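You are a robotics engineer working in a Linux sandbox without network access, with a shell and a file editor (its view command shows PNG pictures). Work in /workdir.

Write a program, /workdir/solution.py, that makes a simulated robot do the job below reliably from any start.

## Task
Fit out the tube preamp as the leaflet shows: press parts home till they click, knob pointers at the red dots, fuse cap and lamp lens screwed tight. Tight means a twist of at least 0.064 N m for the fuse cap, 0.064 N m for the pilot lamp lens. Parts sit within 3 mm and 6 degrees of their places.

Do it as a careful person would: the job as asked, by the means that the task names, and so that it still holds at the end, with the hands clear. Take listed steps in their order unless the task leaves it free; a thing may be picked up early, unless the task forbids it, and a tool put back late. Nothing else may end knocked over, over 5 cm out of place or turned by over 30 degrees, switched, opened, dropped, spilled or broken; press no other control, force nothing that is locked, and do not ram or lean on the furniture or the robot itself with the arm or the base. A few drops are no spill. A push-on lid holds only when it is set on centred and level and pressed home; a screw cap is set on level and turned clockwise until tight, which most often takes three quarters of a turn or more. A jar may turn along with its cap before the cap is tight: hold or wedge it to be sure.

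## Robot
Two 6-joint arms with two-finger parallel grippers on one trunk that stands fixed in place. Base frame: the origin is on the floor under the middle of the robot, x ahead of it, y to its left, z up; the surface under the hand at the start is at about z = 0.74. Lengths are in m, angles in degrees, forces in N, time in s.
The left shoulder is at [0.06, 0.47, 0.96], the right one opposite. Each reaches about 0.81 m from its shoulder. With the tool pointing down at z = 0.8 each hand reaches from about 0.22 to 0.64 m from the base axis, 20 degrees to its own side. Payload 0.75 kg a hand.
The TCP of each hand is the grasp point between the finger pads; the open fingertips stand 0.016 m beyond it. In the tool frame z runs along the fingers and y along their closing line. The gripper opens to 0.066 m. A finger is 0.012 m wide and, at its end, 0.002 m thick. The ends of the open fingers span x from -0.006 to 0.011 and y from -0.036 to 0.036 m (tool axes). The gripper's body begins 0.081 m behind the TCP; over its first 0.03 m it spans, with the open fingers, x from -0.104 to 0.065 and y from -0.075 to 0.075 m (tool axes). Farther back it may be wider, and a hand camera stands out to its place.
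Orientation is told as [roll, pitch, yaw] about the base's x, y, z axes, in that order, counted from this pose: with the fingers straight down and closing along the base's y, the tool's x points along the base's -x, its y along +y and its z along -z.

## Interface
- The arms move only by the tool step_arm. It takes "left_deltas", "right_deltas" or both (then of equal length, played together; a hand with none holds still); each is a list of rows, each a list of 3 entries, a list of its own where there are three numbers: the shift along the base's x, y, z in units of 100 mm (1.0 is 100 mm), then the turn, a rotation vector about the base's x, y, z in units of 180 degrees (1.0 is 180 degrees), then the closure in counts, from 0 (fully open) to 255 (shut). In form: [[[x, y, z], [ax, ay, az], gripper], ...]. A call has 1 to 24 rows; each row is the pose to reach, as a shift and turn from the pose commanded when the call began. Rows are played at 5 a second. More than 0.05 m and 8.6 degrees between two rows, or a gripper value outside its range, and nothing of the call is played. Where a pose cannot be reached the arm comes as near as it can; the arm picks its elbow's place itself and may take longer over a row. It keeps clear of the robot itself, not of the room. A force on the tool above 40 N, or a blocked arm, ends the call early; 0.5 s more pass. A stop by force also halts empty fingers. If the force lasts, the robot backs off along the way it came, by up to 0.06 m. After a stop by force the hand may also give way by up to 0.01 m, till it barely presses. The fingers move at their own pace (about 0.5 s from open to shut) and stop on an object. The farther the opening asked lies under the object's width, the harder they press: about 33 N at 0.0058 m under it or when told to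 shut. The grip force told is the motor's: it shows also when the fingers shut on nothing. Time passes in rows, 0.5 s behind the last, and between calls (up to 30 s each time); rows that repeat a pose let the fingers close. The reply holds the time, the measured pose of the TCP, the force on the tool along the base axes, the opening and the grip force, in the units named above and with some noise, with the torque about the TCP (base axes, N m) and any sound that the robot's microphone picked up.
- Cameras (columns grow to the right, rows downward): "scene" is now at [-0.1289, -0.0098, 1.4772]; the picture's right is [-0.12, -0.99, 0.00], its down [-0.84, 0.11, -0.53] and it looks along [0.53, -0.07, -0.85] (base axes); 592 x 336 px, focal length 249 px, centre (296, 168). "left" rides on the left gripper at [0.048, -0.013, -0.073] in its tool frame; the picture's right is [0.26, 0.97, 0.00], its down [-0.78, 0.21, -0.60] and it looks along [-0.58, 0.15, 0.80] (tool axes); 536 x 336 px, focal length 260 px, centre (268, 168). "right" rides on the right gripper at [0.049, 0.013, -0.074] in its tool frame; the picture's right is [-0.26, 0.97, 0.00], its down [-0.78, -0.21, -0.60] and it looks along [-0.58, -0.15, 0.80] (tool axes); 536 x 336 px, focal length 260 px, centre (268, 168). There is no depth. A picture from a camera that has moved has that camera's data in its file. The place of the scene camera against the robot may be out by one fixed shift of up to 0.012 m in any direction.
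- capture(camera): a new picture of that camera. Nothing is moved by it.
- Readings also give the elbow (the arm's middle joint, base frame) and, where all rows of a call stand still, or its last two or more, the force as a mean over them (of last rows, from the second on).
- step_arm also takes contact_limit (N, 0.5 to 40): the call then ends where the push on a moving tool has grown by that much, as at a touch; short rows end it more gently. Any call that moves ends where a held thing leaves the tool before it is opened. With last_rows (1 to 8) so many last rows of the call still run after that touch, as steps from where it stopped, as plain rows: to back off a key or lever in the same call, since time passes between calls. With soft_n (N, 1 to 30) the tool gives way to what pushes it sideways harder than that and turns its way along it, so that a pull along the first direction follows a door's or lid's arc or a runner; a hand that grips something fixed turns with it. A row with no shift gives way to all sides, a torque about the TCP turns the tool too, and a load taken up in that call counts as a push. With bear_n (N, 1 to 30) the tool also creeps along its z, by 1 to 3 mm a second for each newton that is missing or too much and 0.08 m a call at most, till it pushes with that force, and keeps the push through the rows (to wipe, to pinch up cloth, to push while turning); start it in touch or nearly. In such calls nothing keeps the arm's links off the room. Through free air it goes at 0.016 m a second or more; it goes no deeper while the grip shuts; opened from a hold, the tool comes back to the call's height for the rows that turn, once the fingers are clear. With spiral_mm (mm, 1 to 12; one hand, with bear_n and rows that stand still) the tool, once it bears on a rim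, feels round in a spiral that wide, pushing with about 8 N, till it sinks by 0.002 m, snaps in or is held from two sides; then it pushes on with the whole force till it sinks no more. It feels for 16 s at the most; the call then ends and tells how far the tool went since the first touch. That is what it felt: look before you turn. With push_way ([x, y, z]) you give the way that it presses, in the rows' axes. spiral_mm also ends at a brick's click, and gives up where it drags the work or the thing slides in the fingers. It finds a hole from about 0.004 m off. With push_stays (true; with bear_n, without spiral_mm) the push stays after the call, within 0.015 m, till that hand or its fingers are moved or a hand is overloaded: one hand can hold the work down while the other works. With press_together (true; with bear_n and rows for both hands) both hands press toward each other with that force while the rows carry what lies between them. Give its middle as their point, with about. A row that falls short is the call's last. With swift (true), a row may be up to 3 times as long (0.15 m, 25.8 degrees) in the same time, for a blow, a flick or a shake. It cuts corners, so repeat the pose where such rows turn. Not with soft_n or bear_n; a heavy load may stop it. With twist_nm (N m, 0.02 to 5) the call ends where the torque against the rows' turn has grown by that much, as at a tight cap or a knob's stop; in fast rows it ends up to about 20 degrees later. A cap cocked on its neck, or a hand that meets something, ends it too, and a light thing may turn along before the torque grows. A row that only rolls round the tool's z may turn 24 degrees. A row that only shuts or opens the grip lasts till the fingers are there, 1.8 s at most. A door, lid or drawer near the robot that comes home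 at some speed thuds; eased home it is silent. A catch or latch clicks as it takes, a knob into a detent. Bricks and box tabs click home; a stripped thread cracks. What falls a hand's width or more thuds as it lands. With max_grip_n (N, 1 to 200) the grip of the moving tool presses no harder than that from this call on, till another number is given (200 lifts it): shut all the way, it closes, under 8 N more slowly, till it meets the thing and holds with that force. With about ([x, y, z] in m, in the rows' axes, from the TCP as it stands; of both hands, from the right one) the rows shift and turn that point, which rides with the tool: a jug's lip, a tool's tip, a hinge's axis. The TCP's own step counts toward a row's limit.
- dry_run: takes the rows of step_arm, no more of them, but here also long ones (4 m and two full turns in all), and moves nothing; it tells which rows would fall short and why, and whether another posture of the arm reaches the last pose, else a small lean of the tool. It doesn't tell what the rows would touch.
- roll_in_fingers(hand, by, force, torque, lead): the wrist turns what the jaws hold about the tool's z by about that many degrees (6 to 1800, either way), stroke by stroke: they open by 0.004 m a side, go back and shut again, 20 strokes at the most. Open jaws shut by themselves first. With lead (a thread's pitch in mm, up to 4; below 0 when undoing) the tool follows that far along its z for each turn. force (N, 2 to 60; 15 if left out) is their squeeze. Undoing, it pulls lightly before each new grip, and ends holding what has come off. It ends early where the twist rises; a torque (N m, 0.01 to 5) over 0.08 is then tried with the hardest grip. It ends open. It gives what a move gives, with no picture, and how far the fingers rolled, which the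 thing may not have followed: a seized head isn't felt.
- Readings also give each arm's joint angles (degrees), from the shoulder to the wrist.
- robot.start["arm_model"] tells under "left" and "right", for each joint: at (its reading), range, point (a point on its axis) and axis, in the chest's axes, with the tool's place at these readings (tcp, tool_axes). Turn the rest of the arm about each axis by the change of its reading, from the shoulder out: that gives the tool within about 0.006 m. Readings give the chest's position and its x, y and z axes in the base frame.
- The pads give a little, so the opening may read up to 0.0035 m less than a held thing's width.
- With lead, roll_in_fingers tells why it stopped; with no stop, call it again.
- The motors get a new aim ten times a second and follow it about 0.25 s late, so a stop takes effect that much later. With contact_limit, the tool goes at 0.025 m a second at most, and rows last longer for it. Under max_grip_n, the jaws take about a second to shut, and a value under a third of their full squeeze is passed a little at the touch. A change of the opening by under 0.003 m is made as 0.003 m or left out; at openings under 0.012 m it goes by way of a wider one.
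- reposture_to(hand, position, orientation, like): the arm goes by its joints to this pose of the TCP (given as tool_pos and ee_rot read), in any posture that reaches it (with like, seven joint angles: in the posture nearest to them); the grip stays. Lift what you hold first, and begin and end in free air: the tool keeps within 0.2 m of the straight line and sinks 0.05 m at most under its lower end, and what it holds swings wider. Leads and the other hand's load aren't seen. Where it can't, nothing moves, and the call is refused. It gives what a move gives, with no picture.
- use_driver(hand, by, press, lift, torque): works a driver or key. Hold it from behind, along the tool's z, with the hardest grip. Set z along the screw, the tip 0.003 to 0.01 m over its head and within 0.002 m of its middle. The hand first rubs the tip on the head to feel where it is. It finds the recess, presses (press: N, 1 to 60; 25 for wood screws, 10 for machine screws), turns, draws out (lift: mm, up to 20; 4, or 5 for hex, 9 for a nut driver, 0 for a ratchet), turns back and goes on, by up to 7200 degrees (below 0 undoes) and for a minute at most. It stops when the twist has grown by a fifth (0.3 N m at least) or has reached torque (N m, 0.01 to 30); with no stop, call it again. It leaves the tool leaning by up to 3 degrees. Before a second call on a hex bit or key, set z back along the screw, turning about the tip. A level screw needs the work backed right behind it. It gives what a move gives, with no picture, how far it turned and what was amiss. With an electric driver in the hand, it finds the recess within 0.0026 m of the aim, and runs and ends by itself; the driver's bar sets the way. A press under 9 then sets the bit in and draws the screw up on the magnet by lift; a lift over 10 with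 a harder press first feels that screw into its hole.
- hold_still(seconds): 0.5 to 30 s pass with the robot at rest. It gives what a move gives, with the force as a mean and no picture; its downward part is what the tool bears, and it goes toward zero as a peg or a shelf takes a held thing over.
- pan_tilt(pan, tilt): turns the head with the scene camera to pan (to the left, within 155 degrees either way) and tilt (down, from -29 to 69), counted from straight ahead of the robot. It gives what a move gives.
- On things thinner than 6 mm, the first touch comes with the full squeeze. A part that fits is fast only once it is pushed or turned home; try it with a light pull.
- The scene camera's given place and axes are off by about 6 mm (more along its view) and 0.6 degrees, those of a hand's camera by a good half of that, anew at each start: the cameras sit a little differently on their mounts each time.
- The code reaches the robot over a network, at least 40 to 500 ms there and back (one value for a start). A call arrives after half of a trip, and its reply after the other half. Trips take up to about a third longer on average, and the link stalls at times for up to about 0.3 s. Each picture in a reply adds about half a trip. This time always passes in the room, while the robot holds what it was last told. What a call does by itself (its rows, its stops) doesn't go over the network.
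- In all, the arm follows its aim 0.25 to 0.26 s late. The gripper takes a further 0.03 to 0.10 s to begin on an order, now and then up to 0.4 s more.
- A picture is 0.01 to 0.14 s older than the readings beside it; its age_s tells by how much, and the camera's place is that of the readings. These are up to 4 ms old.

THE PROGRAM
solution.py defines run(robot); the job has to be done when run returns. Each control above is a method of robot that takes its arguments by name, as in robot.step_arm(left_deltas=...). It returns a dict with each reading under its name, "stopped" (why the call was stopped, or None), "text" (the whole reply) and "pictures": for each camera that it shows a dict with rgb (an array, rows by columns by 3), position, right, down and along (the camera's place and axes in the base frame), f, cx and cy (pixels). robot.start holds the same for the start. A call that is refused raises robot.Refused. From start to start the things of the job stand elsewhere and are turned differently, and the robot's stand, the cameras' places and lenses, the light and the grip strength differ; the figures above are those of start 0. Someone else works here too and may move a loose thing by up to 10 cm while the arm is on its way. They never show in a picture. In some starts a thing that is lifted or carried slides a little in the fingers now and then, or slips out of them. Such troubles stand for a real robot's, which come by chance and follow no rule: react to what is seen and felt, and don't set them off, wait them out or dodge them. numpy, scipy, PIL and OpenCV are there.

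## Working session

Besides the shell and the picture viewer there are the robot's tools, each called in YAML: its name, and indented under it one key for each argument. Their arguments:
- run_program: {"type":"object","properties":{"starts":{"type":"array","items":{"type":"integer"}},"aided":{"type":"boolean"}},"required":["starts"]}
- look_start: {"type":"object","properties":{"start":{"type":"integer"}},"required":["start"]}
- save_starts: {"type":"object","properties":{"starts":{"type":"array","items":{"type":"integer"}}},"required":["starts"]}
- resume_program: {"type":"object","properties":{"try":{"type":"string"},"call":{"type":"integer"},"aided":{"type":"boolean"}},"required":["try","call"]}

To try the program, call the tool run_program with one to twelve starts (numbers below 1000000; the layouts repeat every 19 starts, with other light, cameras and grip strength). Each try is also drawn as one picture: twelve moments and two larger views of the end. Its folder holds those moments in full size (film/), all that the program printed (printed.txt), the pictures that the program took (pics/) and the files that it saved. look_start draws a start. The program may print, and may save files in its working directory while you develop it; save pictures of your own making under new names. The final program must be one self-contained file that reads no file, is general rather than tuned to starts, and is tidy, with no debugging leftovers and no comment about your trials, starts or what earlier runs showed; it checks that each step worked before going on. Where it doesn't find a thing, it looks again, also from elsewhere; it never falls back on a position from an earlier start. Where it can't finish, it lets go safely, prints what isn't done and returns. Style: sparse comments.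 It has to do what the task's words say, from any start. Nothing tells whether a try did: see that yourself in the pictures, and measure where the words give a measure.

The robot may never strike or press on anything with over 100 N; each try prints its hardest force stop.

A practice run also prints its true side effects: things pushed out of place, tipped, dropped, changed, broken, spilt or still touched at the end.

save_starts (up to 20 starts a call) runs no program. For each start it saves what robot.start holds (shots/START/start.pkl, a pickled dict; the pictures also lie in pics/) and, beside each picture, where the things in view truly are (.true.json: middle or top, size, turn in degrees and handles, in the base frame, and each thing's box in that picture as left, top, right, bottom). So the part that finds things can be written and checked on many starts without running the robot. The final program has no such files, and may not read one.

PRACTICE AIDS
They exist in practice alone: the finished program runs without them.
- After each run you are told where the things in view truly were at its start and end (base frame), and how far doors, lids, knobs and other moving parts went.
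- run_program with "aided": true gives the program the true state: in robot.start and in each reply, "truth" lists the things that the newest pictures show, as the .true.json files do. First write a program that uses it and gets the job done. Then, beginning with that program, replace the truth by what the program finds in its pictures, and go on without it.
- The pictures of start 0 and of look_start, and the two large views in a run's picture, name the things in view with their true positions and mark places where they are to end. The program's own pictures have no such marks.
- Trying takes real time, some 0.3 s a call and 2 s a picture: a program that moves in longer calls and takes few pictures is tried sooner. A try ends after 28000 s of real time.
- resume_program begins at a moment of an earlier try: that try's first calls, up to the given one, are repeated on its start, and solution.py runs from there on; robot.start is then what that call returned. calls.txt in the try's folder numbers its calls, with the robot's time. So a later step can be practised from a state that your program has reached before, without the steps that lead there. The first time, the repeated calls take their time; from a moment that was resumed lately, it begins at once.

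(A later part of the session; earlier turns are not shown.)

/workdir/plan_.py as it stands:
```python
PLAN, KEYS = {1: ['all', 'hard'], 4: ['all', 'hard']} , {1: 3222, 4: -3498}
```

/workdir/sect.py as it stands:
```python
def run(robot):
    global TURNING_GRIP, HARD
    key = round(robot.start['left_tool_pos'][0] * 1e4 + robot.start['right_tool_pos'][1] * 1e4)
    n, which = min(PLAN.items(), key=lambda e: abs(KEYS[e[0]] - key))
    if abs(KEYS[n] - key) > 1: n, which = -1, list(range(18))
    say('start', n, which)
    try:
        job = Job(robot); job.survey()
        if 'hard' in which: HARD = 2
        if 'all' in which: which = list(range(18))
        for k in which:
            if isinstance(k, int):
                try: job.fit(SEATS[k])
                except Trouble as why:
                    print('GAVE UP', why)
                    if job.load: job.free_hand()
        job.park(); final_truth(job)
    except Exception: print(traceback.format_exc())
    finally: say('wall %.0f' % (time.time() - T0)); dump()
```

```bash
cd /workdir && ls && wc -l src/*.py && cat plan.sh mk.sh lg.sh
```

```text
D.pkl
Q.pkl
S5.pkl
SH.pkl
T.pkl
X.pkl
X2.pkl
air.py
air2.py
c1.py
c2.py
cache20.py
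cal.pkl
cp.py
design.py
dev0.py
devrec.py
e1.py
ed.py
exp1.py
exp2.py
exp3.py
exp4.py
exp5.py
exp6.py
f1.py
f2.py
f3.py
f4.py
fake.py
fg.py
fg2.py
fg3.py
ikfit.py
im1.py
im2.py
kin.py
lg.py
lg.sh
lg2.py
lib0.py
loc.pkl
m1.py
m2.py
m3.py
m4.py
m5.py
mk.sh
mkseq.py
mont.py
pics
plan.sh
plan_.py
plot.py
runs
sect.py
sf.py
sf2.py
sh1.py
sh2.py
shots
solution.py
src
src_014
src_015
src_019
src_020
st.py
start0
t.py
t10.py
t11.py
t12.py
t13.py
t14.py
t15.py
t16.py
t17.py
t18.py
t2.py
t20.py
t21.py
t22.py
t23.py
t24.py
t25.py
t26.py
t27.py
t28.py
t29.py
t3.py
t30.py
t31.py
t32.py
t4.py
t5.py
t6.py
t7.py
t8.py
t9.py
tf.py
tints.pkl
trk.pkl
v
vis0.py
  144 src/a_base.py
  186 src/b_see.py
  283 src/c_fit.py
  316 src/d_arm.py
   62 src/e_cell.py
  125 src/f_plan.py
  510 src/g_job.py
   18 src/z_run.py
 1644 total
#!/bin/bash
cd /workdir; python3 - "$1" > plan_.py <<'F'
import pickle,sys
P=eval(sys.argv[1]); K={}
for n in P:
    s=pickle.load(open(f'shots/{n}/start.pkl','rb')); K[n]=round(s['left_tool_pos'][0]*1e4+s['right_tool_pos'][1]*1e4)
print('PLAN, KEYS =',P,',',K)
F
cat plan_.py; ./mk.sh devrec.py plan_.py sect.py
#!/bin/bash
cd /workdir; cat src/[a-y]_*.py "$@" > solution.py; python3 -c "import ast;ast.parse(open('solution.py').read())"; wc -l solution.py
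#!/bin/bash
# lg.sh run [regex to drop]
sed -e 's/bias \[0.0 0.0 0.0\] //; s/  */ /g; s/\[ /[/g; s/-0\.0/0/g; s/0\.0/0/g; s/(right hand)//; s/(left hand)//; s/the force on the tool passed its limit/LIMIT/; s/(the readings are from after the stop)//' /workdir/runs/$1/log.txt | grep -Ev "${2:-zzz}" | cut -c1-${3:-170}
```

```bash
cd /workdir && cat src/a_base.py src/b_see.py
```

```text
"""Fits out the tube preamp with two arms, guided by the hand cameras."""
from functools import cache
from itertools import combinations, count, permutations, product

import cv2
import numpy as np
from scipy.spatial.transform import Rotation

MM = 0.001
DEG = np.pi / 180
UP = np.array([0.0, 0.0, 1.0])
TOOL_DOWN = np.diag([-1.0, 1.0, -1.0])
# Heights that a part can stand at, from the top of the chassis: table, mat, the rack's holes, the rack, that top.
TABLE, MAT, HOLES, RACK, PLATE = MM * np.array([-62, -50, -43, -36, 0])


class Trouble(Exception):
    """The job cannot go on."""


class Mishap(Trouble):
    """A step went wrong and can be tried again."""


# ---------------------------------------------------------------- geometry

def pose(R=None, p=(0, 0, 0)):
    T = np.eye(4)
    if R is not None:
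        T[:3, :3] = R
    T[:3, 3] = p
    return T


def inv(T):
    return pose(T[:3, :3].T, -T[:3, :3].T @ T[:3, 3])


def rot(v):
    return cv2.Rodrigues(np.asarray(v, float))[0]


def rotvec(R):
    return Rotation.from_matrix(R[:3, :3]).as_rotvec()


def screw(v):
    return pose(rot(v[3:6]), v[:3])


def screws(V):
    T = np.tile(np.eye(4), (len(V), 1, 1))
    T[:, :3, :3], T[:, :3, 3] = Rotation.from_rotvec(V[:, 3:]).as_matrix(), V[:, :3]
    return T


def unscrew(T):
    return np.r_[T[:3, 3], rotvec(T)]


def apply(T, X):
    return np.asarray(X) @ T[:3, :3].T + T[:3, 3]


def norm(v):
    return np.linalg.norm(v, axis=-1)


def unit(v):
    return v / np.maximum(norm(v), 1e-12)[..., None]


def raised(T, dz):
    return pose(T[:3, :3], T[:3, 3] + UP * dz)


def leaning(heading, tilt, roll=0.0):
    """Tool axes with the fingers leaning from straight down toward a heading (degrees)."""
    return Rotation.from_euler('ZYZ', [heading, -tilt, roll], degrees=True).as_matrix() @ TOOL_DOWN


def blend(A, B, t):
    return pose(rot(t * rotvec(B @ inv(A))) @ A[:3, :3], A[:3, 3] + t * (B[:3, 3] - A[:3, 3]))


def turn_between(a, b):
    axis = np.cross(a, b)
    return rot(unit(axis) * np.arctan2(norm(axis), a @ b))


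def adjust(misfit, doubt, x=None, soft=1.0, rounds=8):
    """Robust least squares for x, which is expected within doubt of zero. Gives x and its information."""
    doubt = np.asarray(doubt, float)
    u = np.zeros(len(doubt)) if x is None else x / doubt
    for _ in range(rounds):
        error = misfit(u * doubt)
        J = np.array([misfit((u + step) * doubt) - error for step in 1e-4 * np.eye(len(u))]).T / 1e-4
        weighted = J.T / (1 + (error / soft) ** 2)
        information = weighted @ J + np.eye(len(u))
        step = np.linalg.solve(information, -weighted @ error - u)
        u = u + step
        if step @ information @ step < 0.01:
            break
    return u * doubt, information / np.outer(doubt, doubt)


class Chain:
    """Kinematics of one arm."""
    JOINTS = [0, 1, 3, 4, 5, 6]

    def __init__(self, start, side):
        model = start['arm_model'][side]
        chest = pose(np.array(start['chest axes']).T, start['chest position'])
        self.zero = np.radians(model['at'])[self.JOINTS]
        self.limits = np.radians(model['range'])[self.JOINTS] + [DEG, -DEG]
        self.limits[2, 0] = 20 * DEG
        self.points = apply(chest, np.array(model['point'])[self.JOINTS])
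        self.axes = unit(np.array(model['axis'])[self.JOINTS] @ chest[:3, :3].T)
        axes = Rotation.from_matrix(np.array(model['tool_axes']).T).as_matrix()
        self.tool = chest @ pose(axes, model['tcp'])

    def forward(self, q, jacobian=False):
        T, points, axes = np.eye(4), [], []
        for point, axis, angle in zip(self.points, self.axes, q - self.zero):
            points.append(T[:3, :3] @ point + T[:3, 3])
            axes.append(T[:3, :3] @ axis)
            R = rot(axis * angle)
            T = T @ pose(R, point - R @ point)
        T = T @ self.tool
        if not jacobian:
            return T
        return T, np.vstack([np.cross(axes, T[:3, 3] - np.array(points)).T, np.array(axes).T])

    def inverse(self, goal, q, limited=True):
        for _ in range(40):
            T, J = self.forward(q, True)
            error = np.r_[goal[:3, 3] - T[:3, 3], rotvec(goal @ inv(T))]
            if np.abs(error).max() < 2e-6:
                return q
            step = np.linalg.solve(J.T @ J + 1e-6 * np.eye(6), J.T @ error)
            q = q + step * min(1.0, 0.35 / np.abs(step).max())
            if limited:
                q = np.clip(q, *self.limits.T)
        return None


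# ---------------------------------------------------------------- pictures

class Shot:
    """A picture with the pose of its camera in the frame of the chassis."""

    def __init__(self, picture, camera):
        self.rgb = np.asarray(picture['rgb'], np.float32)
        self.focal = picture['f']
        self.centre = np.array([picture['cx'], picture['cy']]) - 0.5
        self.size = np.array(self.rgb.shape[1::-1])
        self.camera = camera
        self.free = np.ones(self.rgb.shape[:2], np.float32)
        self.blurs = {}

    def project(self, X, camera=None):
        camera = self.camera if camera is None else camera
        Y = (X - camera[:3, 3]) @ camera[:3, :3]
        return Y[..., :2] / np.maximum(Y[..., 2:], MM) * self.focal + self.centre

    def ground(self, uv, z=0.0):
        rays = np.c_[(uv - self.centre) / self.focal, np.ones(len(uv))] @ self.camera[:3, :3].T
        return self.camera[:3, 3] + rays * (z - self.camera[2, 3]) / np.minimum(rays[:, 2:], -1e-3)

    def blurred(self, sigma):
        if sigma not in self.blurs:
            self.blurs[sigma] = cv2.GaussianBlur(self.rgb, (0, 0), sigma)
        return self.blurs[sigma]

    def grain(self, sigma):
        """Direction of the edges at each pixel, with and without their sense, nearly free of their contrast."""
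        if ('grain', sigma) not in self.blurs:
            light = np.log(self.blurred(0.7) + 20)
            slope = cv2.Sobel(light, -1, 1, 0, scale=1 / 8) + 1j * cv2.Sobel(light, -1, 0, 1, scale=1 / 8)
            slope = np.take_along_axis(slope, abs(slope).argmax(2)[..., None], 2)
            way = slope / (abs(slope) + 1e-6)
            grain = np.dstack([way, way ** 2]) * abs(slope) / (abs(slope) + 0.04) * self.free[..., None]
            self.blurs['grain', sigma] = cv2.GaussianBlur(np.float32(np.dstack([grain.real, grain.imag])), (0, 0), sigma)
        return self.blurs['grain', sigma]

    def sample(self, uv, image=None, how=cv2.INTER_CUBIC):
        image = self.rgb if image is None else image
        flat = uv.reshape(-1, 2).astype(np.float32)
        grid = np.resize(flat, (len(flat) // 256 + 1, 256, 2))
        values = cv2.remap(image, grid, None, how, borderMode=cv2.BORDER_REPLICATE)
        return values.reshape(-1, *image.shape[2:])[:len(flat)].reshape(uv.shape[:-1] + image.shape[2:])

    def shows(self, uv, margin=1.0):
        inside = ((uv > margin) & (uv < self.size - 1 - margin)).all(-1)
        return inside & (self.sample(uv, self.free, cv2.INTER_NEAREST) > 0)


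def camera_pose(picture):
    axes = np.c_[picture['right'], picture['down'], picture['along']]
    return pose(Rotation.from_matrix(axes).as_matrix(), picture['position'])


# The chassis frame has its origin in the middle of the top plate, x away from the robot.
# Printed marks as x, y and half sizes: four red dots, the dial ticks, then the words.
SHAFTS = (128, 78, 20, -30)
MARKS = MM * np.array(
    [(-40.5, y, 2.8, 2.8) for y in SHAFTS]
    + [(-62 + 20 * np.cos(a * DEG), y + 20 * np.sin(a * DEG), 1.1, 1.1)
       for y in SHAFTS for a in (45, 90, 135, -45, -90, -135)]
    + [(35.29, 116.87, 2.7, 14), (35.29, 51.98, 2.7, 14), (35.35, -21.41, 2.5, 17.1),
       (-19.86, 128.59, 2.9, 4.9), (-19.84, 78.42, 2.9, 4.9), (-19.67, 28.13, 2.9, 4.9),
       (-19.82, -21.88, 2.9, 4.9), (-85.42, 129.05, 2.9, 13.2), (-85.62, 79.77, 2.9, 16.4),
       (-85.35, 20.88, 2.9, 13.1), (-85.6, -28.8, 2.9, 16.4), (-85.09, -83.21, 2.9, 14.7),
       (-85.52, -129.98, 2.9, 16.9)])
MARK_POINTS = np.c_[MARKS[:, :2], np.zeros(len(MARKS))]
DOTS = 28


def mark_centre(shot, camera, mark):
    """Where the ink of a printed mark is centred in the picture, if it stands free."""
    middle = np.r_[mark[:2], 0]
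    if np.abs(shot.project(middle, camera) / shot.size - 0.5).max() > 0.5:
        return None
    pixel = norm(middle - camera[:3, 3]) / shot.focal
    pad, step = max(2.2 * MM, 3 * pixel), min(0.6 * pixel, 0.4 * MM)
    x, y = np.meshgrid(*[np.linspace(-h - pad, h + pad, int(2 * (h + pad) / step) + 1) for h in mark[2:]])
    X = np.stack([x, y, 0 * x], -1) + middle
    uv = shot.project(X, camera)
    if np.abs(uv / (shot.size - 1) - 0.5).max() > 0.5:
        return None
    green = shot.sample(uv, shot.blurred(0.5))[..., 1]
    border = np.ones(green.shape, bool)
    border[1:-1, 1:-1] = False
    plane = np.stack([0 * x + 1, x, y], -1)
    paint = plane @ np.linalg.lstsq(plane[border], green[border], rcond=None)[0]
    if paint.min() < 70:
        return None
    ink = 1 - green / paint
    if ink.max() < 0.11 or np.abs(ink[border]).max() > 0.3 * ink.max() + 0.02:
        return None
    weight = np.maximum(ink - 0.15 * ink.max() - 0.015, 0)
    centre = (X * weight[..., None]).sum((0, 1)) / weight.sum()
    spread = np.sqrt(((X - centre) ** 2 * weight[..., None]).sum((0, 1)) / weight.sum())
    return shot.project(centre, camera) if spread[1] > 0.45 * mark[3] - 0.5 * MM else None


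def fit_camera(shot, camera, X, uv, doubt, soft=2.0):
    """Camera pose that brings X onto uv, and its information matrix."""
    v, information = adjust(lambda v: (shot.project(X, shot.camera @ screw(v)) - uv).ravel() / 0.25,
                            np.repeat(doubt, 3), unscrew(inv(shot.camera) @ camera), soft)
    return shot.camera @ screw(v), information


def match_marks(shot, camera, doubt):
    """Which marks agree with the refined camera pose, that pose, and its information."""
    for soft in (8, 2):
        centres = [mark_centre(shot, camera, mark) for mark in MARKS]
        seen = np.array([k for k, centre in enumerate(centres) if centre is not None])
        if not len(seen):
            return seen, camera, None
        uv = np.array([centres[k] for k in seen])
        camera, information = fit_camera(shot, camera, MARK_POINTS[seen], uv, doubt, soft)
    return seen[norm(shot.project(MARK_POINTS[seen], camera) - uv) < 0.7], camera, information


def correct_camera(shot):
    """The camera pose as the marks show it, where it is known within a few millimetres; or None."""
    best, found = 2, None
    for way in (0, 1, -1, 1j, -1j, 1 + 1j, 1 - 1j, -1 + 1j, -1 - 1j):
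        guess = pose(None, 2.2 * MM * np.array([way.real, way.imag, 0])) @ shot.camera
        seen, camera, _ = match_marks(shot, guess, (1.0 * MM, 0.3 * DEG))
        worth = len(seen) + 2 * (seen >= DOTS).sum()
        if worth > best:
            best, found = worth, camera
        if best > 5:
            break
    return found


def find_marks(shot):
    """As match_marks, for a camera whose pose is known only roughly."""
    doubt = (0.02, 0.15)
    paint = cv2.morphologyEx(shot.blurred(0.5), cv2.MORPH_CLOSE, np.ones((21, 21), np.uint8))
    ink = 1 - shot.blurred(0.5) / np.maximum(paint, 1)
    blobs, labels, stats, uv = cv2.connectedComponentsWithStats(np.uint8((ink[..., 1] > 0.17) & (paint[..., 1] > 100)))
    r, g = (np.bincount(labels.ravel(), ink[..., k].ravel(), blobs) for k in range(2))
    small = stats[:, 2:4].max(1) < 24
    uv, red = uv[small], ((r < 0.65 * g) & (stats[:, 4] > 6))[small]
    spots = shot.ground(uv)[:, :2] @ [1, 1j]
    dots = MARKS[:DOTS, :2] @ [1, 1j]
    unlike = (np.arange(DOTS) < 4)[:, None] != red
    guesses = []
    for i, j in permutations(np.nonzero(red & (abs(spots) < 0.3))[0], 2):
        for a, c in combinations(range(4), 2):
            k = (spots[i] - spots[j]) / (dots[a] - dots[c])
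            if 0.7 < abs(k) < 1.4 and abs(np.angle(k)) < 0.4:
                gaps = abs((spots[i] + k * (dots - dots[a]))[:, None] - spots) + unlike
                votes = np.maximum(0, 1 - (gaps.min(1) / (7 * MM)) ** 2).sum()
                guesses.append((votes, gaps.argmin(1), gaps.min(1) < 6 * MM))
    found = [match_marks(shot, shot.camera, doubt)]
    for _, nearest, good in sorted(guesses, key=lambda guess: -guess[0])[:5]:
        camera = shot.camera
        for soft, tolerance in ((200, 8), (12, 5), (6, 3), (3, 1.5)):
            if good.sum() >= 5:
                camera, _ = fit_camera(shot, camera, MARK_POINTS[:DOTS][good], uv[nearest[good]], doubt, soft)
                gaps = norm(shot.project(MARK_POINTS[:DOTS], camera)[:, None] - uv) + 99 * unlike
                nearest, good = gaps.argmin(1), gaps.min(1) < tolerance
        found.append(match_marks(shot, camera, doubt))
    return max(found, key=lambda match: len(match[0]))


def find_chassis(picture, height):
    """Rough pose of the chassis in the base frame, from its mint top and cream panel."""
    shot, cell = Shot(picture, camera_pose(picture)), 4 * MM
    xs, ys = np.arange(0.15, 0.95, cell), np.arange(-0.55, 0.55, cell)
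    x, y = np.meshgrid(xs, ys, indexing='ij')
    r, g, b = np.moveaxis(shot.sample(shot.project(np.stack([x, y, 0 * x + height], -1))), -1, 0)
    plan = np.dstack([np.minimum(g, 1.25 * b) / 200, np.clip(4 * (g - r) / (g + 40), -0.6, 0.6)])
    x, y = np.meshgrid(np.arange(-35, 36) * cell, np.arange(-50, 51) * cell, indexing='ij')
    best = (0.0, None)
    for yaw in np.radians(np.arange(-30, 31, 2)):
        u, v = (x * np.cos(yaw) + y * np.sin(yaw)) / MM, (y * np.cos(yaw) - x * np.sin(yaw)) / MM
        model = np.zeros(u.shape + (2,), np.float32) + np.float32([0.45, 0.0])
        model[(abs(u) < 95) & (abs(v) < 160)] = 0.8, 0.45
        model[(abs(u + 61) < 30) & (abs(v) < 156)] = 1.1, -0.05
        model[(abs(u - 62) < 38) & (abs(v + 110) < 40)] = 0.25, 0.0
        _, score, _, (j, i) = cv2.minMaxLoc(cv2.matchTemplate(np.float32(plan), model, cv2.TM_CCOEFF_NORMED))
        if score > best[0]:
            best = (score, pose(rot(UP * yaw), (xs[i + 35], ys[j + 50], height)))
    return best
```

```bash
cd /workdir && cat src/c_fit.py src/d_arm.py
```

```text
# ---------------------------------------------------------------- outlines of round things

class Shape:
    """The visible lines of a solid of revolution, in mm above its foot.

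    Walls are (z0, r0, z1, r1); rims are (z, r, halves) with 'n' for the near half, 'f' for the far one.
    """
    SAMPLES = 4

    def __init__(self, walls, rims):
        self.walls, self.rims = walls, rims

    def lines(self, eye):
        """Points and tangents, in short runs, for each place of the camera in the solid's frame."""
        reach, bearing, height = norm(eye[:, :2])[:, None], np.arctan2(eye[:, 1:2], eye[:, :1]), eye[:, 2:]
        points, tangents = [], []

        def add(angle, r, z, *way):
            c, s = np.cos(angle), np.sin(angle)
            along, out, up = way
            points.append(np.stack(np.broadcast_arrays(r * c, r * s, z), -1))
            tangents.append(np.stack(np.broadcast_arrays(out * c - along * s, out * s + along * c, up + 0 * z), -1))

        def spread(runs):
            return (np.arange(runs * self.SAMPLES) + 0.5) / (runs * self.SAMPLES)

        for z0, r0, z1, r1 in np.reshape(self.walls, (-1, 4)) * MM:
            slope, t = (r1 - r0) / (z1 - z0), spread(max(1, round(np.hypot(z1 - z0, r1 - r0) / (7 * MM))))
            half = np.arccos(np.clip((r0 + slope * (height - z0)) / reach, -1, 1))
            for side in (-1, 1):
                add(bearing + side * half, r0 + t * (r1 - r0), z0 + t * (z1 - z0), 0, slope, 1)
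        for z, r, halves in self.rims:
            half, t = np.arccos(np.clip(r * MM / reach, 0, 0.5)), 2 * spread(4) - 1
            for letter, angles in (('n', 0.9 * half * t), ('f', np.pi + (np.pi - half) * t)):
                if letter in halves:
                    add(bearing + angles, r * MM, z * MM, 1, 0, 0)
        shape = (len(eye), -1, self.SAMPLES, 3)
        return np.concatenate(points, 1).reshape(shape), np.concatenate(tangents, 1).reshape(shape)

    @cache
    def skin(self, step=0.4 * MM):
        """Points and normals all over a hull that lies a millimetre outside the solid."""
        corners = np.r_[np.reshape(self.walls, (-1, 2)), [rim[:2] for rim in self.rims]] + [0, 1]
        corners = np.r_[corners, [(corners[:, 0].min(), 0), (corners[:, 0].max() + 1, 0)]]
        hull, points, normals = cv2.convexHull(np.float32(corners))[:, 0] * MM, [], []
        for a, b in zip(hull, np.roll(hull, -1, 0)):
            up, out = unit(b - a)[::-1] * [1, -1]
            for z, r in np.linspace(a, b, int(norm(b - a) / step) + 1, endpoint=False):
                angles = np.linspace(0, 2 * np.pi, int(2 * np.pi * r / step), endpoint=False)
                ring = np.c_[np.cos(angles), np.sin(angles), np.ones(len(angles))]
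                points.append(ring * [r, r, z])
                normals.append(ring * [out, out, up])
        return np.concatenate(points), np.concatenate(normals)

    def drawn(self, shot, poses):
        """Own points, pixels and unit normals of the lines for each of the poses."""
        R, p = poses[:, :3, :3], poses[:, :3, 3]
        own, tangents = self.lines(np.einsum('hji,hj->hi', R, shot.camera[:3, 3] - p))
        turned = R.transpose(0, 2, 1)[:, None]
        X = own @ turned + p[:, None, None]
        uv = shot.project(X)
        way = unit(shot.project(X + 0.1 * MM * tangents @ turned) - uv)
        return own, uv, way[..., ::-1] * [1, -1]


def outline_scores(shot, shape, poses, blur):
    """How well the picture's edges run along the lines (summed over runs), and how many runs are in view."""
    image, scores, counts = shot.blurred(blur), [], []
    for first in range(0, len(poses), 500):
        _, uv, normal = shape.drawn(shot, poses[first:first + 500])

        def change(way):
            ahead, behind = (shot.sample(uv + s * blur * way, image, cv2.INTER_LINEAR) for s in (1, -1))
            return norm((ahead - behind).mean(2))

        across, along = change(normal), change(normal[..., ::-1] * [1, -1])
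        seen = shot.shows(uv).all(2)
        scores.append((seen * (across - along) / (across + along + 12)).sum(1))
        counts.append(seen.sum(1))
    return np.concatenate(scores), np.concatenate(counts)


def nearest_edges(shot, uv, normal, reach):
    """For each run, the offset along its normal to the clearest edge nearby, and that edge's contrast."""
    steps = np.arange(-reach - 1, reach + 1.01, 0.25)
    profile = shot.sample(uv[:, :, None] + steps[:, None] * normal[:, :, None], shot.blurred(0.5)).mean(1)
    slope, steps = norm(profile[:, 4:] - profile[:, :-4]), steps[2:-2]
    peak = (slope[:, 1:-1] >= slope[:, :-2]) & (slope[:, 1:-1] > slope[:, 2:])
    merit = peak * slope[:, 1:-1] / (slope[:, 1:-1] + 30) * np.exp(-(steps[1:-1] / reach) ** 2)
    best = merit.argmax(1) + 1
    a, b, c = (slope[np.arange(len(best)), best + k] for k in (-1, 0, 1))
    shift = np.clip(0.5 * (a - c) / np.minimum(a - 2 * b + c, -1e-6), -1, 1)
    return steps[best] + 0.25 * shift, b * (merit.max(1) > 0) * shot.shows(uv).all(1)


class Kind:
    """A kind of part, with its sizes in mm.

    Tints are (z, r, red, green, blue, gloss) on the side of the viewer; a glossy one takes on the table's colour.
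    """

    def __init__(self, name, count, radius, height, grip, width, walls, rims, tints, cup=([], [])):
        self.name, self.count, self.tints = name, count, np.array(tints, float)
        self.radius, self.height, self.grip, self.width = MM * np.array([radius, height, grip, width])
        self.bare, self.shape = Shape(walls, rims), Shape(walls + cup[0], rims + cup[1])


TRANSFORMER = Kind('input transformer', 2, 18, 59, 31, 35, [(13, 17.6, 54, 17.6)],
                   [(59.2, 11.1, 'nf'), (8.4, 16.6, 'n')],
                   [(25, 17, 37, 49, 74, 0), (45, 17, 39, 55, 88, 0), (59, 5, 200, 194, 188, 0),
                    (58.5, 14.5, 57, 81, 135, 0)])
RECTIFIER = Kind('rectifier', 1, 16, 82, 44, 28.5,
                 [(8, 15.5, 26, 15.5), (30, 14.6, 66, 14.6), (70, 14.1, 75, 13.1), (75, 12.4, 80, 8.1)],
                 [(7.9, 15.5, 'n'), (28, 16, 'n'), (70.3, 14.8, 'n')],
                 [(15, 14, 44, 23, 12, 0), (22, 14, 49, 26, 14, 0), (40, 12, 73, 66, 60, 0), (55, 12, 53, 47, 42, 0)])
TUBE = Kind('small tube', 4, 10.5, 58, 27, 19.5,
            [(12, 10.3, 43, 10.3), (17, 7, 38, 7.5), (45, 10.6, 49, 9.1), (54, 1.7, 58, 1.2)],
            [(44.9, 10.3, 'n'), (50.1, 9.1, 'n'), (9.2, 10.4, 'n')],
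            [(22, 7, 85, 72, 58, 0), (32, 7, 66, 55, 44, 0), (48, 8, 92, 76, 60, 0)])
SHIELD = Kind('tube shield', 4, 13, 63, 36, 24, [(14, 12.6, 60, 12.6)],
              [(63.1, 11.2, 'nf'), (63, 5.2, 'nf'), (60.6, 12.7, 'n'), (0, 13.2, 'n')],
              [(20, 12, 76, 80, 85, 1), (45, 12, 79, 80, 83, 1), (63, 8, 190, 185, 186, 0.3), (63, 1, 15, 14, 14, 0)])
FUSE = Kind('fuse', 1, 3.2, 32, 25, 5.3, [(11, 3.1, 32, 3.1)], [(31.9, 3, 'nf'), (25.7, 3, 'n')],
            [(17, 3, 142, 133, 123, 0), (22, 3, 156, 146, 138, 0), (5, 9, 24, 27, 30, 0.2)],
            cup=([(1, 9, 9, 9.2)], [(10, 9.2, 'nf'), (0, 8.8, 'n')]))
CAP = Kind('fuse cap', 1, 10.5, 24, 15, 19.7, [(1, 10.3, 22, 10.3)], [(23.7, 9.9, 'nf'), (0.5, 10, 'n')],
           [(5, 10, 17, 20, 23, 0.3), (16, 10, 20, 22, 24, 0.3), (24, 5, 58, 54, 54, 0), (24, 0, 61, 57, 57, 0)])
LENS = Kind('lamp lens', 1, 10.5, 21, 11, 19.2, [(12, 8.6, 16, 7.9), (16, 8.2, 20, 5.4)],
            [(0.3, 9.9, 'n'), (12, 9.1, 'n'), (17.4, 7.6, 'f')],
            [(5, 10, 47, 54, 61, 0.9), (14, 8, 164, 95, 42, 0.2), (18, 5, 211, 130, 48, 0.3)])
GAIN = Kind('gain knob', 2, 16, 19, 15, 26.4, [(4, 14.3, 18, 13.5)], [(18.8, 13.5, 'nf'), (0.4, 15.7, 'n')],
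            [(6, 14, 12, 12, 14, 0.3), (13, 14, 14, 14, 16, 0.4), (18.8, 9, 45, 42, 42, 0)])
LEVEL = Kind('level knob', 2, 14, 19, 15, 24, [(4, 11.7, 18, 11.6)], [(19.1, 11.7, 'nf'), (0.1, 13.8, 'n')],
             [(6, 12, 97, 24, 22, 0.4), (13, 12, 96, 25, 23, 0.45), (19, 7, 188, 64, 58, 0)])
KINDS = [TRANSFORMER, RECTIFIER, TUBE, SHIELD, FUSE, CAP, LENS, GAIN, LEVEL]


def tint_scores(shot, kind, poses):
    """How well the picture's colours agree with the kind's (summed over tints), and how many are in view."""
    axis, way = poses[:, None, :3, 2], shot.camera[:3, 3] - poses[:, None, :3, 3]
    out = unit(way - axis * (way * axis).sum(2, keepdims=True))
    uv = shot.project(poses[:, None, :3, 3] + MM * (kind.tints[:, :1] * axis + kind.tints[:, 1:2] * out))
    tints = kind.tints[:, 2:5] + (poses[:, None, 2:3, 3] < TABLE + 6 * MM) * kind.tints[:, 5:] * [64, 28, 0]
    ratio = np.log((shot.sample(uv, shot.blurred(1.0), cv2.INTER_LINEAR) + 15) / (tints + 15))
    brighter = ratio.mean(2)
    unlike = (brighter / 0.4) ** 2 + ((ratio - brighter[..., None]) ** 2).sum(2) / 0.13 ** 2
    seen = shot.shows(uv)
    return (seen / (1 + unlike)).sum(1), seen.sum(1)


def likeness(shots, kind, poses, blur=None):
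    """From 0 to 1, how much each pose looks like the kind: by colour and, with a blur, by outline too."""
    total, seen = np.sum([tint_scores(shot, kind, poses) for shot in shots], 0)
    colour = total / (seen + 0.3 * len(kind.tints))
    if blur is None:
        return colour
    total, seen = np.sum([outline_scores(shot, kind.shape, poses, blur) for shot in shots], 0)
    return np.sqrt(colour * np.maximum(total, 0) / (seen + 5))


def shifted(T, shifts):
    poses = np.tile(T, (len(shifts), 1, 1))
    poses[:, :3, 3] += shifts
    return poses


def grid(half, step):
    """Level shifts within a square."""
    x, y = np.meshgrid(*[np.arange(-half, half + step / 2, step)] * 2)
    return np.c_[x.ravel(), y.ravel(), np.zeros(x.size)]


def fit_outline(shots, shape, place, doubt, reaches):
    """Fits v so that the shape at place(v) runs along the edges. Gives v and the share of lines that agree."""
    v, share = np.zeros(len(doubt)), 0.0
    for reach in reaches:
        seen = []
        for shot in shots:
            own, uv, normal = (a[0] for a in shape.drawn(shot, place(v)[None]))
            offset, contrast = nearest_edges(shot, uv, normal, reach)
            pixel = norm(place(v)[:3, 3] - shot.camera[:3, 3]) / shot.focal
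            shown = shot.shows(uv).all(1)
            seen.append((shot, own[shown], (uv + offset[:, None, None] * normal)[shown], normal[shown],
                         (contrast / (contrast + 15))[shown], np.hypot(0.35, 0.25 * MM / pixel)))

        def errors(v):
            return np.concatenate([((shot.project(apply(place(v), own)) - uv) * normal).sum(2).mean(1) / scatter
                                   for shot, own, uv, normal, _, scatter in seen])

        weight = np.concatenate([entry[4] for entry in seen])
        v, _ = adjust(lambda v: errors(v) * weight, doubt, v, rounds=3)
        share = ((np.abs(errors(v)) < 1.5) & (weight > 0.3)).sum() / (len(weight) + 3)
    return v, share


def search(shots, kind, poses, most):
    """The likeliest distinct places of a kind among the poses, as (likeness, pose)."""
    poses = poses[np.argsort(-likeness(shots, kind, poses))[:400 * most]]
    scores, found = likeness(shots, kind, poses, 2.0), []
    while len(found) < most and scores.max() > 0.2:
        rough = poses[scores.argmax()]
        scores[norm(poses[:, :3, 3] - rough[:3, 3]) < kind.radius + 8 * MM] = 0
        nearby = shifted(rough, grid(4 * MM, MM))
        finer = likeness(shots, kind, nearby, 1.2)
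        found.append((finer.max(), nearby[finer.argmax()]))
    return sorted(found, key=lambda entry: -entry[0])


def with_pointer(shot, kind, T):
    """The pose of a knob, turned about its axis so that x runs along the white pointer, if that shows."""
    if kind not in (GAIN, LEVEL):
        return T
    angles, offsets = np.radians(np.arange(0, 360, 2.0)), MM * np.arange(-4, 4.01, 0.25)
    radii = np.linspace(2.5 * MM, kind.radius - 5.5 * MM, 7)

    def strip(angle):
        spots = np.exp(1j * angle)[..., None, None] * (radii[:, None] + 1j * offsets)
        uv = shot.project(apply(T, np.stack([spots.real, spots.imag, 0 * spots.real + kind.height], -1)))
        white = np.log(shot.sample(uv, shot.blurred(0.5))[..., 1] + 20)
        return white[..., 8:-8] - np.maximum(white[..., :-16], white[..., 16:])

    ridges = np.sort(strip(angles), 1)[:, :5].mean(1)
    angle = angles[ridges.max(1).argmax()]
    if ridges.max() < 0.12:
        return T
    for _ in range(3):
        ridge = strip(angle)
        weight = np.maximum(ridge - 0.4 * ridge.max(1, keepdims=True), 0) + 1e-6
        middles = weight @ offsets[8:-8] / weight.sum(1)
        angle = angle + np.polyfit(radii, middles, 1, w=np.sqrt(weight.sum(1)))[0]
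    return T @ pose(rot(UP * angle))


class Imprint:
    """How a part looks from near by, fixed to its surface so that it can be found again in the fingers."""
    COARSE, FINE = 2.5, 0.8

    def __init__(self, shot, kind, T):
        points, normals = kind.bare.skin()
        uv = shot.project(apply(T, points))
        facing = ((apply(inv(T), shot.camera[:3, 3]) - points) * normals).sum(1) > 0
        points, uv = (a[facing & shot.shows(uv)] for a in (points, uv))
        self.kind, self.spots = kind, {}
        for blur, cell in ((self.COARSE, 4), (self.FINE, 2)):
            spread = np.unique(np.round(uv / cell) @ [1, 1000], return_index=True)[1]
            grain = shot.sample(uv[spread], shot.grain(blur), cv2.INTER_LINEAR)
            best = np.argsort(-norm(grain))[:len(spread) // 2 + 50]
            self.spots[blur] = points[spread[best]], grain[best]

    def scores(self, shot, poses, blur):
        (points, then), scores = self.spots[blur], []
        for T in np.array_split(poses, len(poses) // 200 + 1):
            uv = shot.project(points @ T[:, :3, :3].transpose(0, 2, 1) + T[:, None, :3, 3])
            now, seen = shot.sample(uv, shot.grain(blur), cv2.INTER_LINEAR), shot.shows(uv)
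            both, old, new = ((seen * (a * b).sum(-1)).sum(1) for a, b in ((now, then), (then, then), (now, now)))
            scores.append(both / np.sqrt(old * new + 1e-3))
        return np.concatenate(scores)

    def track(self, shot, pad, held, touched):
        """Pose of the part against the pads. It may have slid along its axis or, after a touch, pivoted."""
        firm, margin = (1.5, 0.03) if touched else (3, 0.08)
        sight = unit(apply(inv(pad), shot.camera[:3, 3]) * [1, 0, 1])
        ways = np.array([np.r_[np.cross([0, 1, 0], sight) * MM, 0, 0, 0], np.r_[sight * 3 * MM, 0, 0, 0],
                         [0, 0, 0, 0, 3 * DEG, 0], [0, 0.7 * MM, 0, 0, 0, 0], [0, 0, 0, DEG, 0, 0]])

        def merit(steps, blur):
            V = steps @ ways
            cost = np.c_[V[:, :3] @ held[:3, :3] * [14 * firm, 14 * firm, 8], V[:, 3:] * [0.7, 0.25, 0] * firm]
            poses = pad @ screws(V) @ held
            total, seen = outline_scores(shot, self.kind.bare, poses, 0.6 + 0.5 * blur)
            return self.scores(shot, poses, blur) + (self.kind is not FUSE) * total / (seen + 2) - norm(cost)

        steps = np.mgrid[-14:15, -4:5, -7:8, 0:1, 0:1].reshape(5, -1).T
        best = steps[merit(steps, self.COARSE).argmax()]
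< truncated lines 277-306 >
    """Points on the outside of the hand, in the tool frame."""
    loops = np.concatenate([np.linspace(a, b, 6) for a, b in zip(FINGER, FINGER[1:])])
    finger = np.concatenate([loops + t * (np.roll(loops, 1, 1) - loops) for t in (0, 0.33, 0.67)]).reshape(-1, 3)
    points = [(finger + [0, opening / 2, 0]) * [1, side, 1] for side in (-1, 1)]
    for low, high in BODY:
        box = np.stack(np.meshgrid(*[np.linspace(a, b, int((b - a) / 0.014) + 2) for a, b in zip(low, high)]), -1)
        points += [face.reshape(-1, 3) for face in (box[0], box[-1], box[:, 0], box[:, -1], box[:, :, -1])]
    return np.concatenate(points)


class Arm:
    """One arm. Poses are in the chassis frame, and the joints' friction is led by the command."""

    def __init__(self, robot, side, chassis):
        self.robot, self.side, self.chassis = robot, side, chassis
        self.sign = 1 if side == 'left' else -1
        self.chain = Chain(robot.start, side)
        self.offsets, self.drag = np.zeros(6), np.zeros(6)
        self.trim = SAG
        self.opening, self.fixes, self.heard, self.astray = OPEN, [], '', False
        self.note(robot.start)
        self.aim = self.q
        self.told_mount = inv(self.chain.forward(self.q)) @ camera_pose(robot.start['pictures'][side])
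        self.mount = self.given_mount = self.told_mount
        self.jaw, self.looks = np.eye(4), 1

    def note(self, reply):
        def reading(name):
            return np.array(reply[f'{self.side}_{name}'])

        axes = Rotation.from_euler('xyz', reading('ee_rot'), degrees=True).as_matrix() @ TOOL_DOWN
        joints = np.radians(reading('joint angles'))[Chain.JOINTS]
        finer = self.chain.inverse(pose(axes, reading('tool_pos')), joints, limited=False)
        self.q = joints if finer is None else finer
        self.width, self.force = float(reading('width')), reading('contact_force')
        self.torque, self.stopped = reading('torque'), reply.get('stopped')
        self.heard += str(reply.get('heard', ''))

    def at(self, q):
        return inv(self.chassis) @ self.chain.forward(q + self.offsets) @ self.jaw

    @property
    def tool(self):
        return self.at(self.q)

    def heading(self, point):
        """Direction from the shoulder to a point, in degrees."""
        way = point[:2] - apply(inv(self.chassis), self.chain.points[0])[:2]
        return np.arctan2(way[1], way[0]) / DEG

    def distance(self, point):
        return norm(apply(self.chassis, point) - self.chain.points[0])

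    def solve(self, goal, near=None):
        if near is None:
            heading = self.heading(goal[:3, 3])
            twist = rotvec(leaning(heading, 0).T @ goal[:3, :3])[2] / DEG
            near = np.radians([-self.sign * heading, 20, 80, 0, 60, -self.sign * twist])
        q = self.chain.inverse(self.chassis @ goal @ inv(self.jaw), near + self.offsets)
        return None if q is None else q - self.offsets

    def reaches(self, goal, spare=8):
        q = self.solve(goal)
        return q is not None and q[2] > self.chain.limits[2, 0] + spare * DEG

    def send(self, aims, then=None, **options):
        """Plays joint aims as rows. With then, three more rows bring the fingers to that opening."""
        steps = [(aim, self.opening) for aim in aims]
        if then is not None:
            self.opening = min(then, OPEN)
            steps += [(aims[-1] if aims else self.aim, self.opening)] * 3
        for first in range(0, len(steps), 24):
            origin, rows = self.chain.forward(self.aim), []
            for aim, opening in steps[first:first + 24]:
                T = self.chain.forward(aim)
                rows.append([((T - origin)[:3, 3] * 10).tolist(), (rotvec(T @ inv(origin)) / np.pi).tolist(),
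                             round(255 * (1 - opening / OPEN))])
            self.note(self.robot.step_arm(**{self.side + '_deltas': rows}, **options))
            self.aim = self.q if self.stopped else aim
            self.astray |= bool(self.stopped) or 'bear_n' in options
            if self.stopped:
                return False
        return True

    def bridge(self, aims):
        """The aims, with as many between them as the limits on a row ask for."""
        rows = [self.aim]
        for aim in aims:
            for parts in count(1):
                between = np.linspace(rows[-1], aim, parts + 1)
                poses = [self.chain.forward(q) for q in between]
                if all(norm((B - A)[:3, 3]) < 0.047 and norm(rotvec(B @ inv(A))) < 8.1 * DEG
                       for A, B in zip(poses, poses[1:])):
                    break
            rows += list(between[1:])
        return rows[1:]

    def follow(self, path, free=True, still=False):
        """Goes through the joint readings of the path. Joints that are to be still rest within their friction."""
        moving = np.logical_not(still)
        aims, q, turned_at, rest = [], self.q, self.q, self.q + self.trim
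        for target in path:
            drag = moving * np.where(np.abs(target - q) > 0.02 * DEG, np.sign(target - q), self.drag)
            turned_at, self.drag, q = np.where(drag == self.drag, turned_at, q), drag, target
            aims.append(np.where(moving, target + self.trim + PLAY * self.drag, rest))
        done = self.send(self.bridge(aims))
        if done and free:
            short = q - self.q
            telling = moving & (((self.q - turned_at) * self.drag > 0.1 * DEG) | (short * self.drag > 0))
            self.trim = SAG + np.clip(self.trim - SAG + 0.2 * short * telling, -SAG_RANGE, SAG_RANGE)
        return done

    def must_solve(self, goal, near=None):
        q = self.solve(goal, near)
        if q is None:
            raise Mishap(f'a place is out of reach for the {self.side} arm')
        return q

    def straight(self, q, goal, stride):
        """Path along a line that slows down at its end."""
        start, path = self.at(q), []
        length = max(norm((goal - start)[:3, 3]), 0.12 * norm(rotvec(goal @ inv(start))))
        steps = list(np.linspace(0, 1, int(length / stride) + 2)[1:-1])
        if min(length, stride) > 5 * MM:
            steps.append(1 - 0.25 / (len(steps) + 1))
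        for t in steps:
            between = self.solve(blend(start, goal, t), q)
            if between is not None:
                q = between
                path.append(q)
        return path + [self.must_solve(goal, q)]

    def curve(self, q, goal):
        """Quick path by the joints that slows down at its end."""
        target = self.must_solve(goal)
        rows = max(norm((goal - self.at(q))[:3, 3]) / 0.035, np.abs(target - q).max() / (7 * DEG))
        path = list(np.linspace(q, target, int(rows) + 2))
        return path[1:-1] + [target + (path[-2] - target) * t for t in (0.4, 0.1, 0.0)]

    def line(self, goal, stride=15 * MM, free=True):
        return self.follow(self.straight(self.q, goal, stride), free)

    def swing(self, goal):
        return self.follow(self.curve(self.q, goal))

    def lifted(self, T, height):
        """The pose raised to a height, and drawn toward the shoulder as far as the reach asks for."""
        T = raised(T, max(0.0, height - T[2, 3]))
        for _ in range(30):
            if self.reaches(T, 9):
                break
            T = pose(None, -4 * MM * leaning(self.heading(T[:3, 3]), 90)[:, 2]) @ T
        return T

    def rise(self, by):
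        """Straight up into free air, where the commanded pose is made known again if a push has changed it."""
        goal = self.lifted(self.tool, self.tool[2, 3] + by)
        for _ in range(4):
            self.line(goal, 7 * MM, free=not self.astray)
            if not self.astray:
                return
            self.aim = self.q + self.trim + PLAY * self.drag
            if self.tool[2, 3] > goal[2, 3] - 8 * MM:
                break
        self.reset(self.lifted(goal, max(goal[2, 3], self.tool[2, 3]) + 5 * MM))

    def steer(self, q, goal, point):
        """Joint readings with the elbow as in q that put a point of the tool where the goal has it."""
        def misfit(v):
            T = self.at(q + v)
            return np.r_[(apply(T, point) - apply(goal, point)) / (0.1 * MM), rotvec(T @ inv(goal)) / (0.4 * DEG)]

        return q + adjust(misfit, np.where(ELBOW, 1e-5, 1), soft=1e9)[0]

    def above(self, goal, point, height):
        """The pose from which the hand can sink onto the goal with a still elbow."""
        return self.at(self.steer(self.must_solve(goal), raised(goal, height), point))

    def sink(self, goal, point, beyond=None):
        """Brings a point of the tool straight down to its place. The elbow stays still, for it moves in jerks.

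        Where a touch is expected, the hand goes on beyond that place by the shoulder alone, so that it does not skid.
        """
        def gap(q):
            return (apply(self.at(q), point) - apply(goal, point))[2]

        if norm(rotvec(self.at(self.steer(self.q, goal, point)) @ inv(goal))) > 2 * DEG:
            self.line(self.above(goal, point, gap(self.q)))
        free, target = beyond is None, self.steer(self.q, goal, point)
        lift = SHOULDER * DEG / (gap(target + SHOULDER * DEG) - gap(target))
        early, end = (4 * MM, -beyond) if beyond else (0, 0)
        over = raised(self.at(target + early * lift), -early)
        heights = np.linspace(gap(self.q), end, int(abs(gap(self.q) - end) / ((7 if free else 3) * MM)) + 2)[1:]
        return self.follow([self.steer(self.q, raised(over, height), point) if height > early else target + height * lift
                            for height in heights], free, ELBOW)

    def reset(self, goal):
        """Joint move of the robot's own, which also makes the commanded pose known."""
        target = self.must_solve(goal)
        self.drag, self.astray = np.sign(target - self.q), False
        self.aim = target + self.trim + PLAY * self.drag
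        T = self.chain.forward(self.aim)
        angles = Rotation.from_matrix(T[:3, :3] @ TOOL_DOWN).as_euler('xyz', degrees=True)
        try:
            self.note(self.robot.reposture_to(hand=self.side, position=T[:3, 3].tolist(), orientation=angles.tolist(),
                                              like=np.degrees(np.insert(self.aim, 2, 0)).tolist()))
        except self.robot.Refused:
            self.aim = self.q + self.trim

    def let_go(self, opening):
        """Takes the push off, then opens the fingers."""
        self.drag = np.zeros(6)
        self.send(self.bridge(list(np.linspace(self.aim, self.q + self.trim, 4)[1:])), opening)

    def bear(self, force):
        """Feels for the hole under the held part and pushes it in."""
        self.send([self.aim] * 2, bear_n=force, push_way=[0, 0, -1], spiral_mm=4)

    def push(self, force, point):
        """Presses straight down at a point, by as much as the soft joints yield to that force."""
        T, J = self.chain.forward(self.q + self.offsets, True)
        lever = apply(self.chassis, point) - T[:3, 3]
        lean = J.T @ np.r_[-force * UP, np.cross(lever, -force * UP)] / STIFFNESS
        aim = self.q + self.trim + lean + PLAY * np.sign(lean) * [0, 1, 1, 0, 1, 0]
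        return self.send(self.bridge(list(np.linspace(self.aim, aim, 4)[1:]) + [aim]))

    def look(self):
        reply = self.robot.capture(camera=self.side)
        self.heard += str(reply.get('heard', ''))
        REC['truth'] = reply.get('truth'); reply.get('heard') and say('   >> capture heard', reply['heard'])  #dev
        picture, self.looks = reply['pictures'][self.side], self.looks + 1
        told = camera_pose(picture)
        self.told_mount = blend(self.told_mount, inv(self.chain.forward(self.q)) @ told, 1 / self.looks)
        finer = self.chain.inverse(told @ inv(self.told_mount), self.q, limited=False)
        self.q = self.q if finer is None else finer
        shot = Shot(picture, self.tool @ self.mount)
        for side in (-1, 1) if self.width > 15 * MM else ():
            corners = (FINGER.reshape(-1, 3) + [0, self.width / 2, 0]) * [1, side, 1]
            outline = cv2.convexHull(np.int32(shot.project(corners, self.mount)))
            cv2.fillConvexPoly(shot.free, outline, 0.0)
        return shot

    def find_fingers(self, shots):
        """Moves the tool frame to the middle of the fingertips, as the camera shows them."""
        shot = shots[0]
        shot.rgb, shot.blurs, shot.camera = np.max([s.rgb for s in shots], 0), {}, self.mount
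        shot.free = np.ones_like(shot.free)
        t = (np.arange(16).reshape(4, 4, 1) + 0.5) / 16
        runs = [((a + t * (b - a) + [0, OPEN / 2, 0]) * [1, side, 1], (0 * t + b - a) * [side, 1, side])
                for side in (-1, 1) for a, b in FINGER_EDGES]
        points, tangents = map(np.concatenate, zip(*runs))

        def drawn(shift):
            uv = shot.project(points + shift)
            return uv, unit(shot.project(points + shift + 0.01 * tangents) - uv)[..., ::-1] * [1, -1]

        usual = np.array([2.6 * MM, 0, 0])
        shifts = usual + MM * np.mgrid[-6:6.1:1.5, -6:6.1:1.5, -9:9.1:1.5].reshape(3, -1).T
        uv, normal = drawn(shifts[:, None, None])
        light = np.log(shot.blurred(1.5).max(2) + 20)
        contrast = (shot.sample(uv + 3 * normal, light) - shot.sample(uv - 3 * normal, light)).mean(2)
        shift = shifts[np.abs(np.tanh(contrast).mean(1)).argmax()]
        for reach in (5, 3, 2):
            uv, normal = drawn(shift)
            offset, _ = nearest_edges(shot, uv, normal, reach)
            shift = usual + adjust(lambda v: (((drawn(usual + v)[0] - uv) * normal).sum(2).mean(1) - offset) / 0.5,
                                   [3 * MM] * 3, shift - usual)[0]
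        self.jaw = pose(None, shift)
        self.mount, self.given_mount = inv(self.jaw) @ self.mount, inv(self.jaw) @ self.given_mount

    def keep_fix(self, camera, information):
        """Stores where the marks show the camera to be at the present joint readings."""
        scatter = np.linalg.inv(information) + np.diag(np.repeat([0.3 * MM, 0.1 * DEG], 3) ** 2)
        self.fixes.append((self.q, camera, np.linalg.cholesky(np.linalg.inv(scatter)).T))


def calibrate(arms, rough):
    """Fits the joint offsets, the camera mounts and the chassis pose to all camera fixes."""
    prior = np.r_[[0.015, 0.015, 0.004, 0.05], ([0.06] * 6 + [0.004] * 3 + [0.008] * 3) * len(arms)]

    def adopt(v):
        chassis = pose(rot(UP * v[3]) @ rough[:3, :3], rough[:3, 3] + v[:3])
        for arm, own in zip(arms, v[4:].reshape(-1, 12)):
            arm.chassis, arm.offsets, arm.mount = chassis, own[:6], arm.given_mount @ screw(own[6:])

    def misfit(v):
        adopt(v)
        return np.concatenate([weight @ unscrew(inv(camera) @ arm.at(q) @ arm.mount)
                               for arm in arms for q, camera, weight in arm.fixes])

    v, _ = adjust(misfit, prior, soft=1000, rounds=3)
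    v, _ = adjust(misfit, prior, v, soft=4)
    return np.sqrt(np.mean(misfit(v) ** 2))
```

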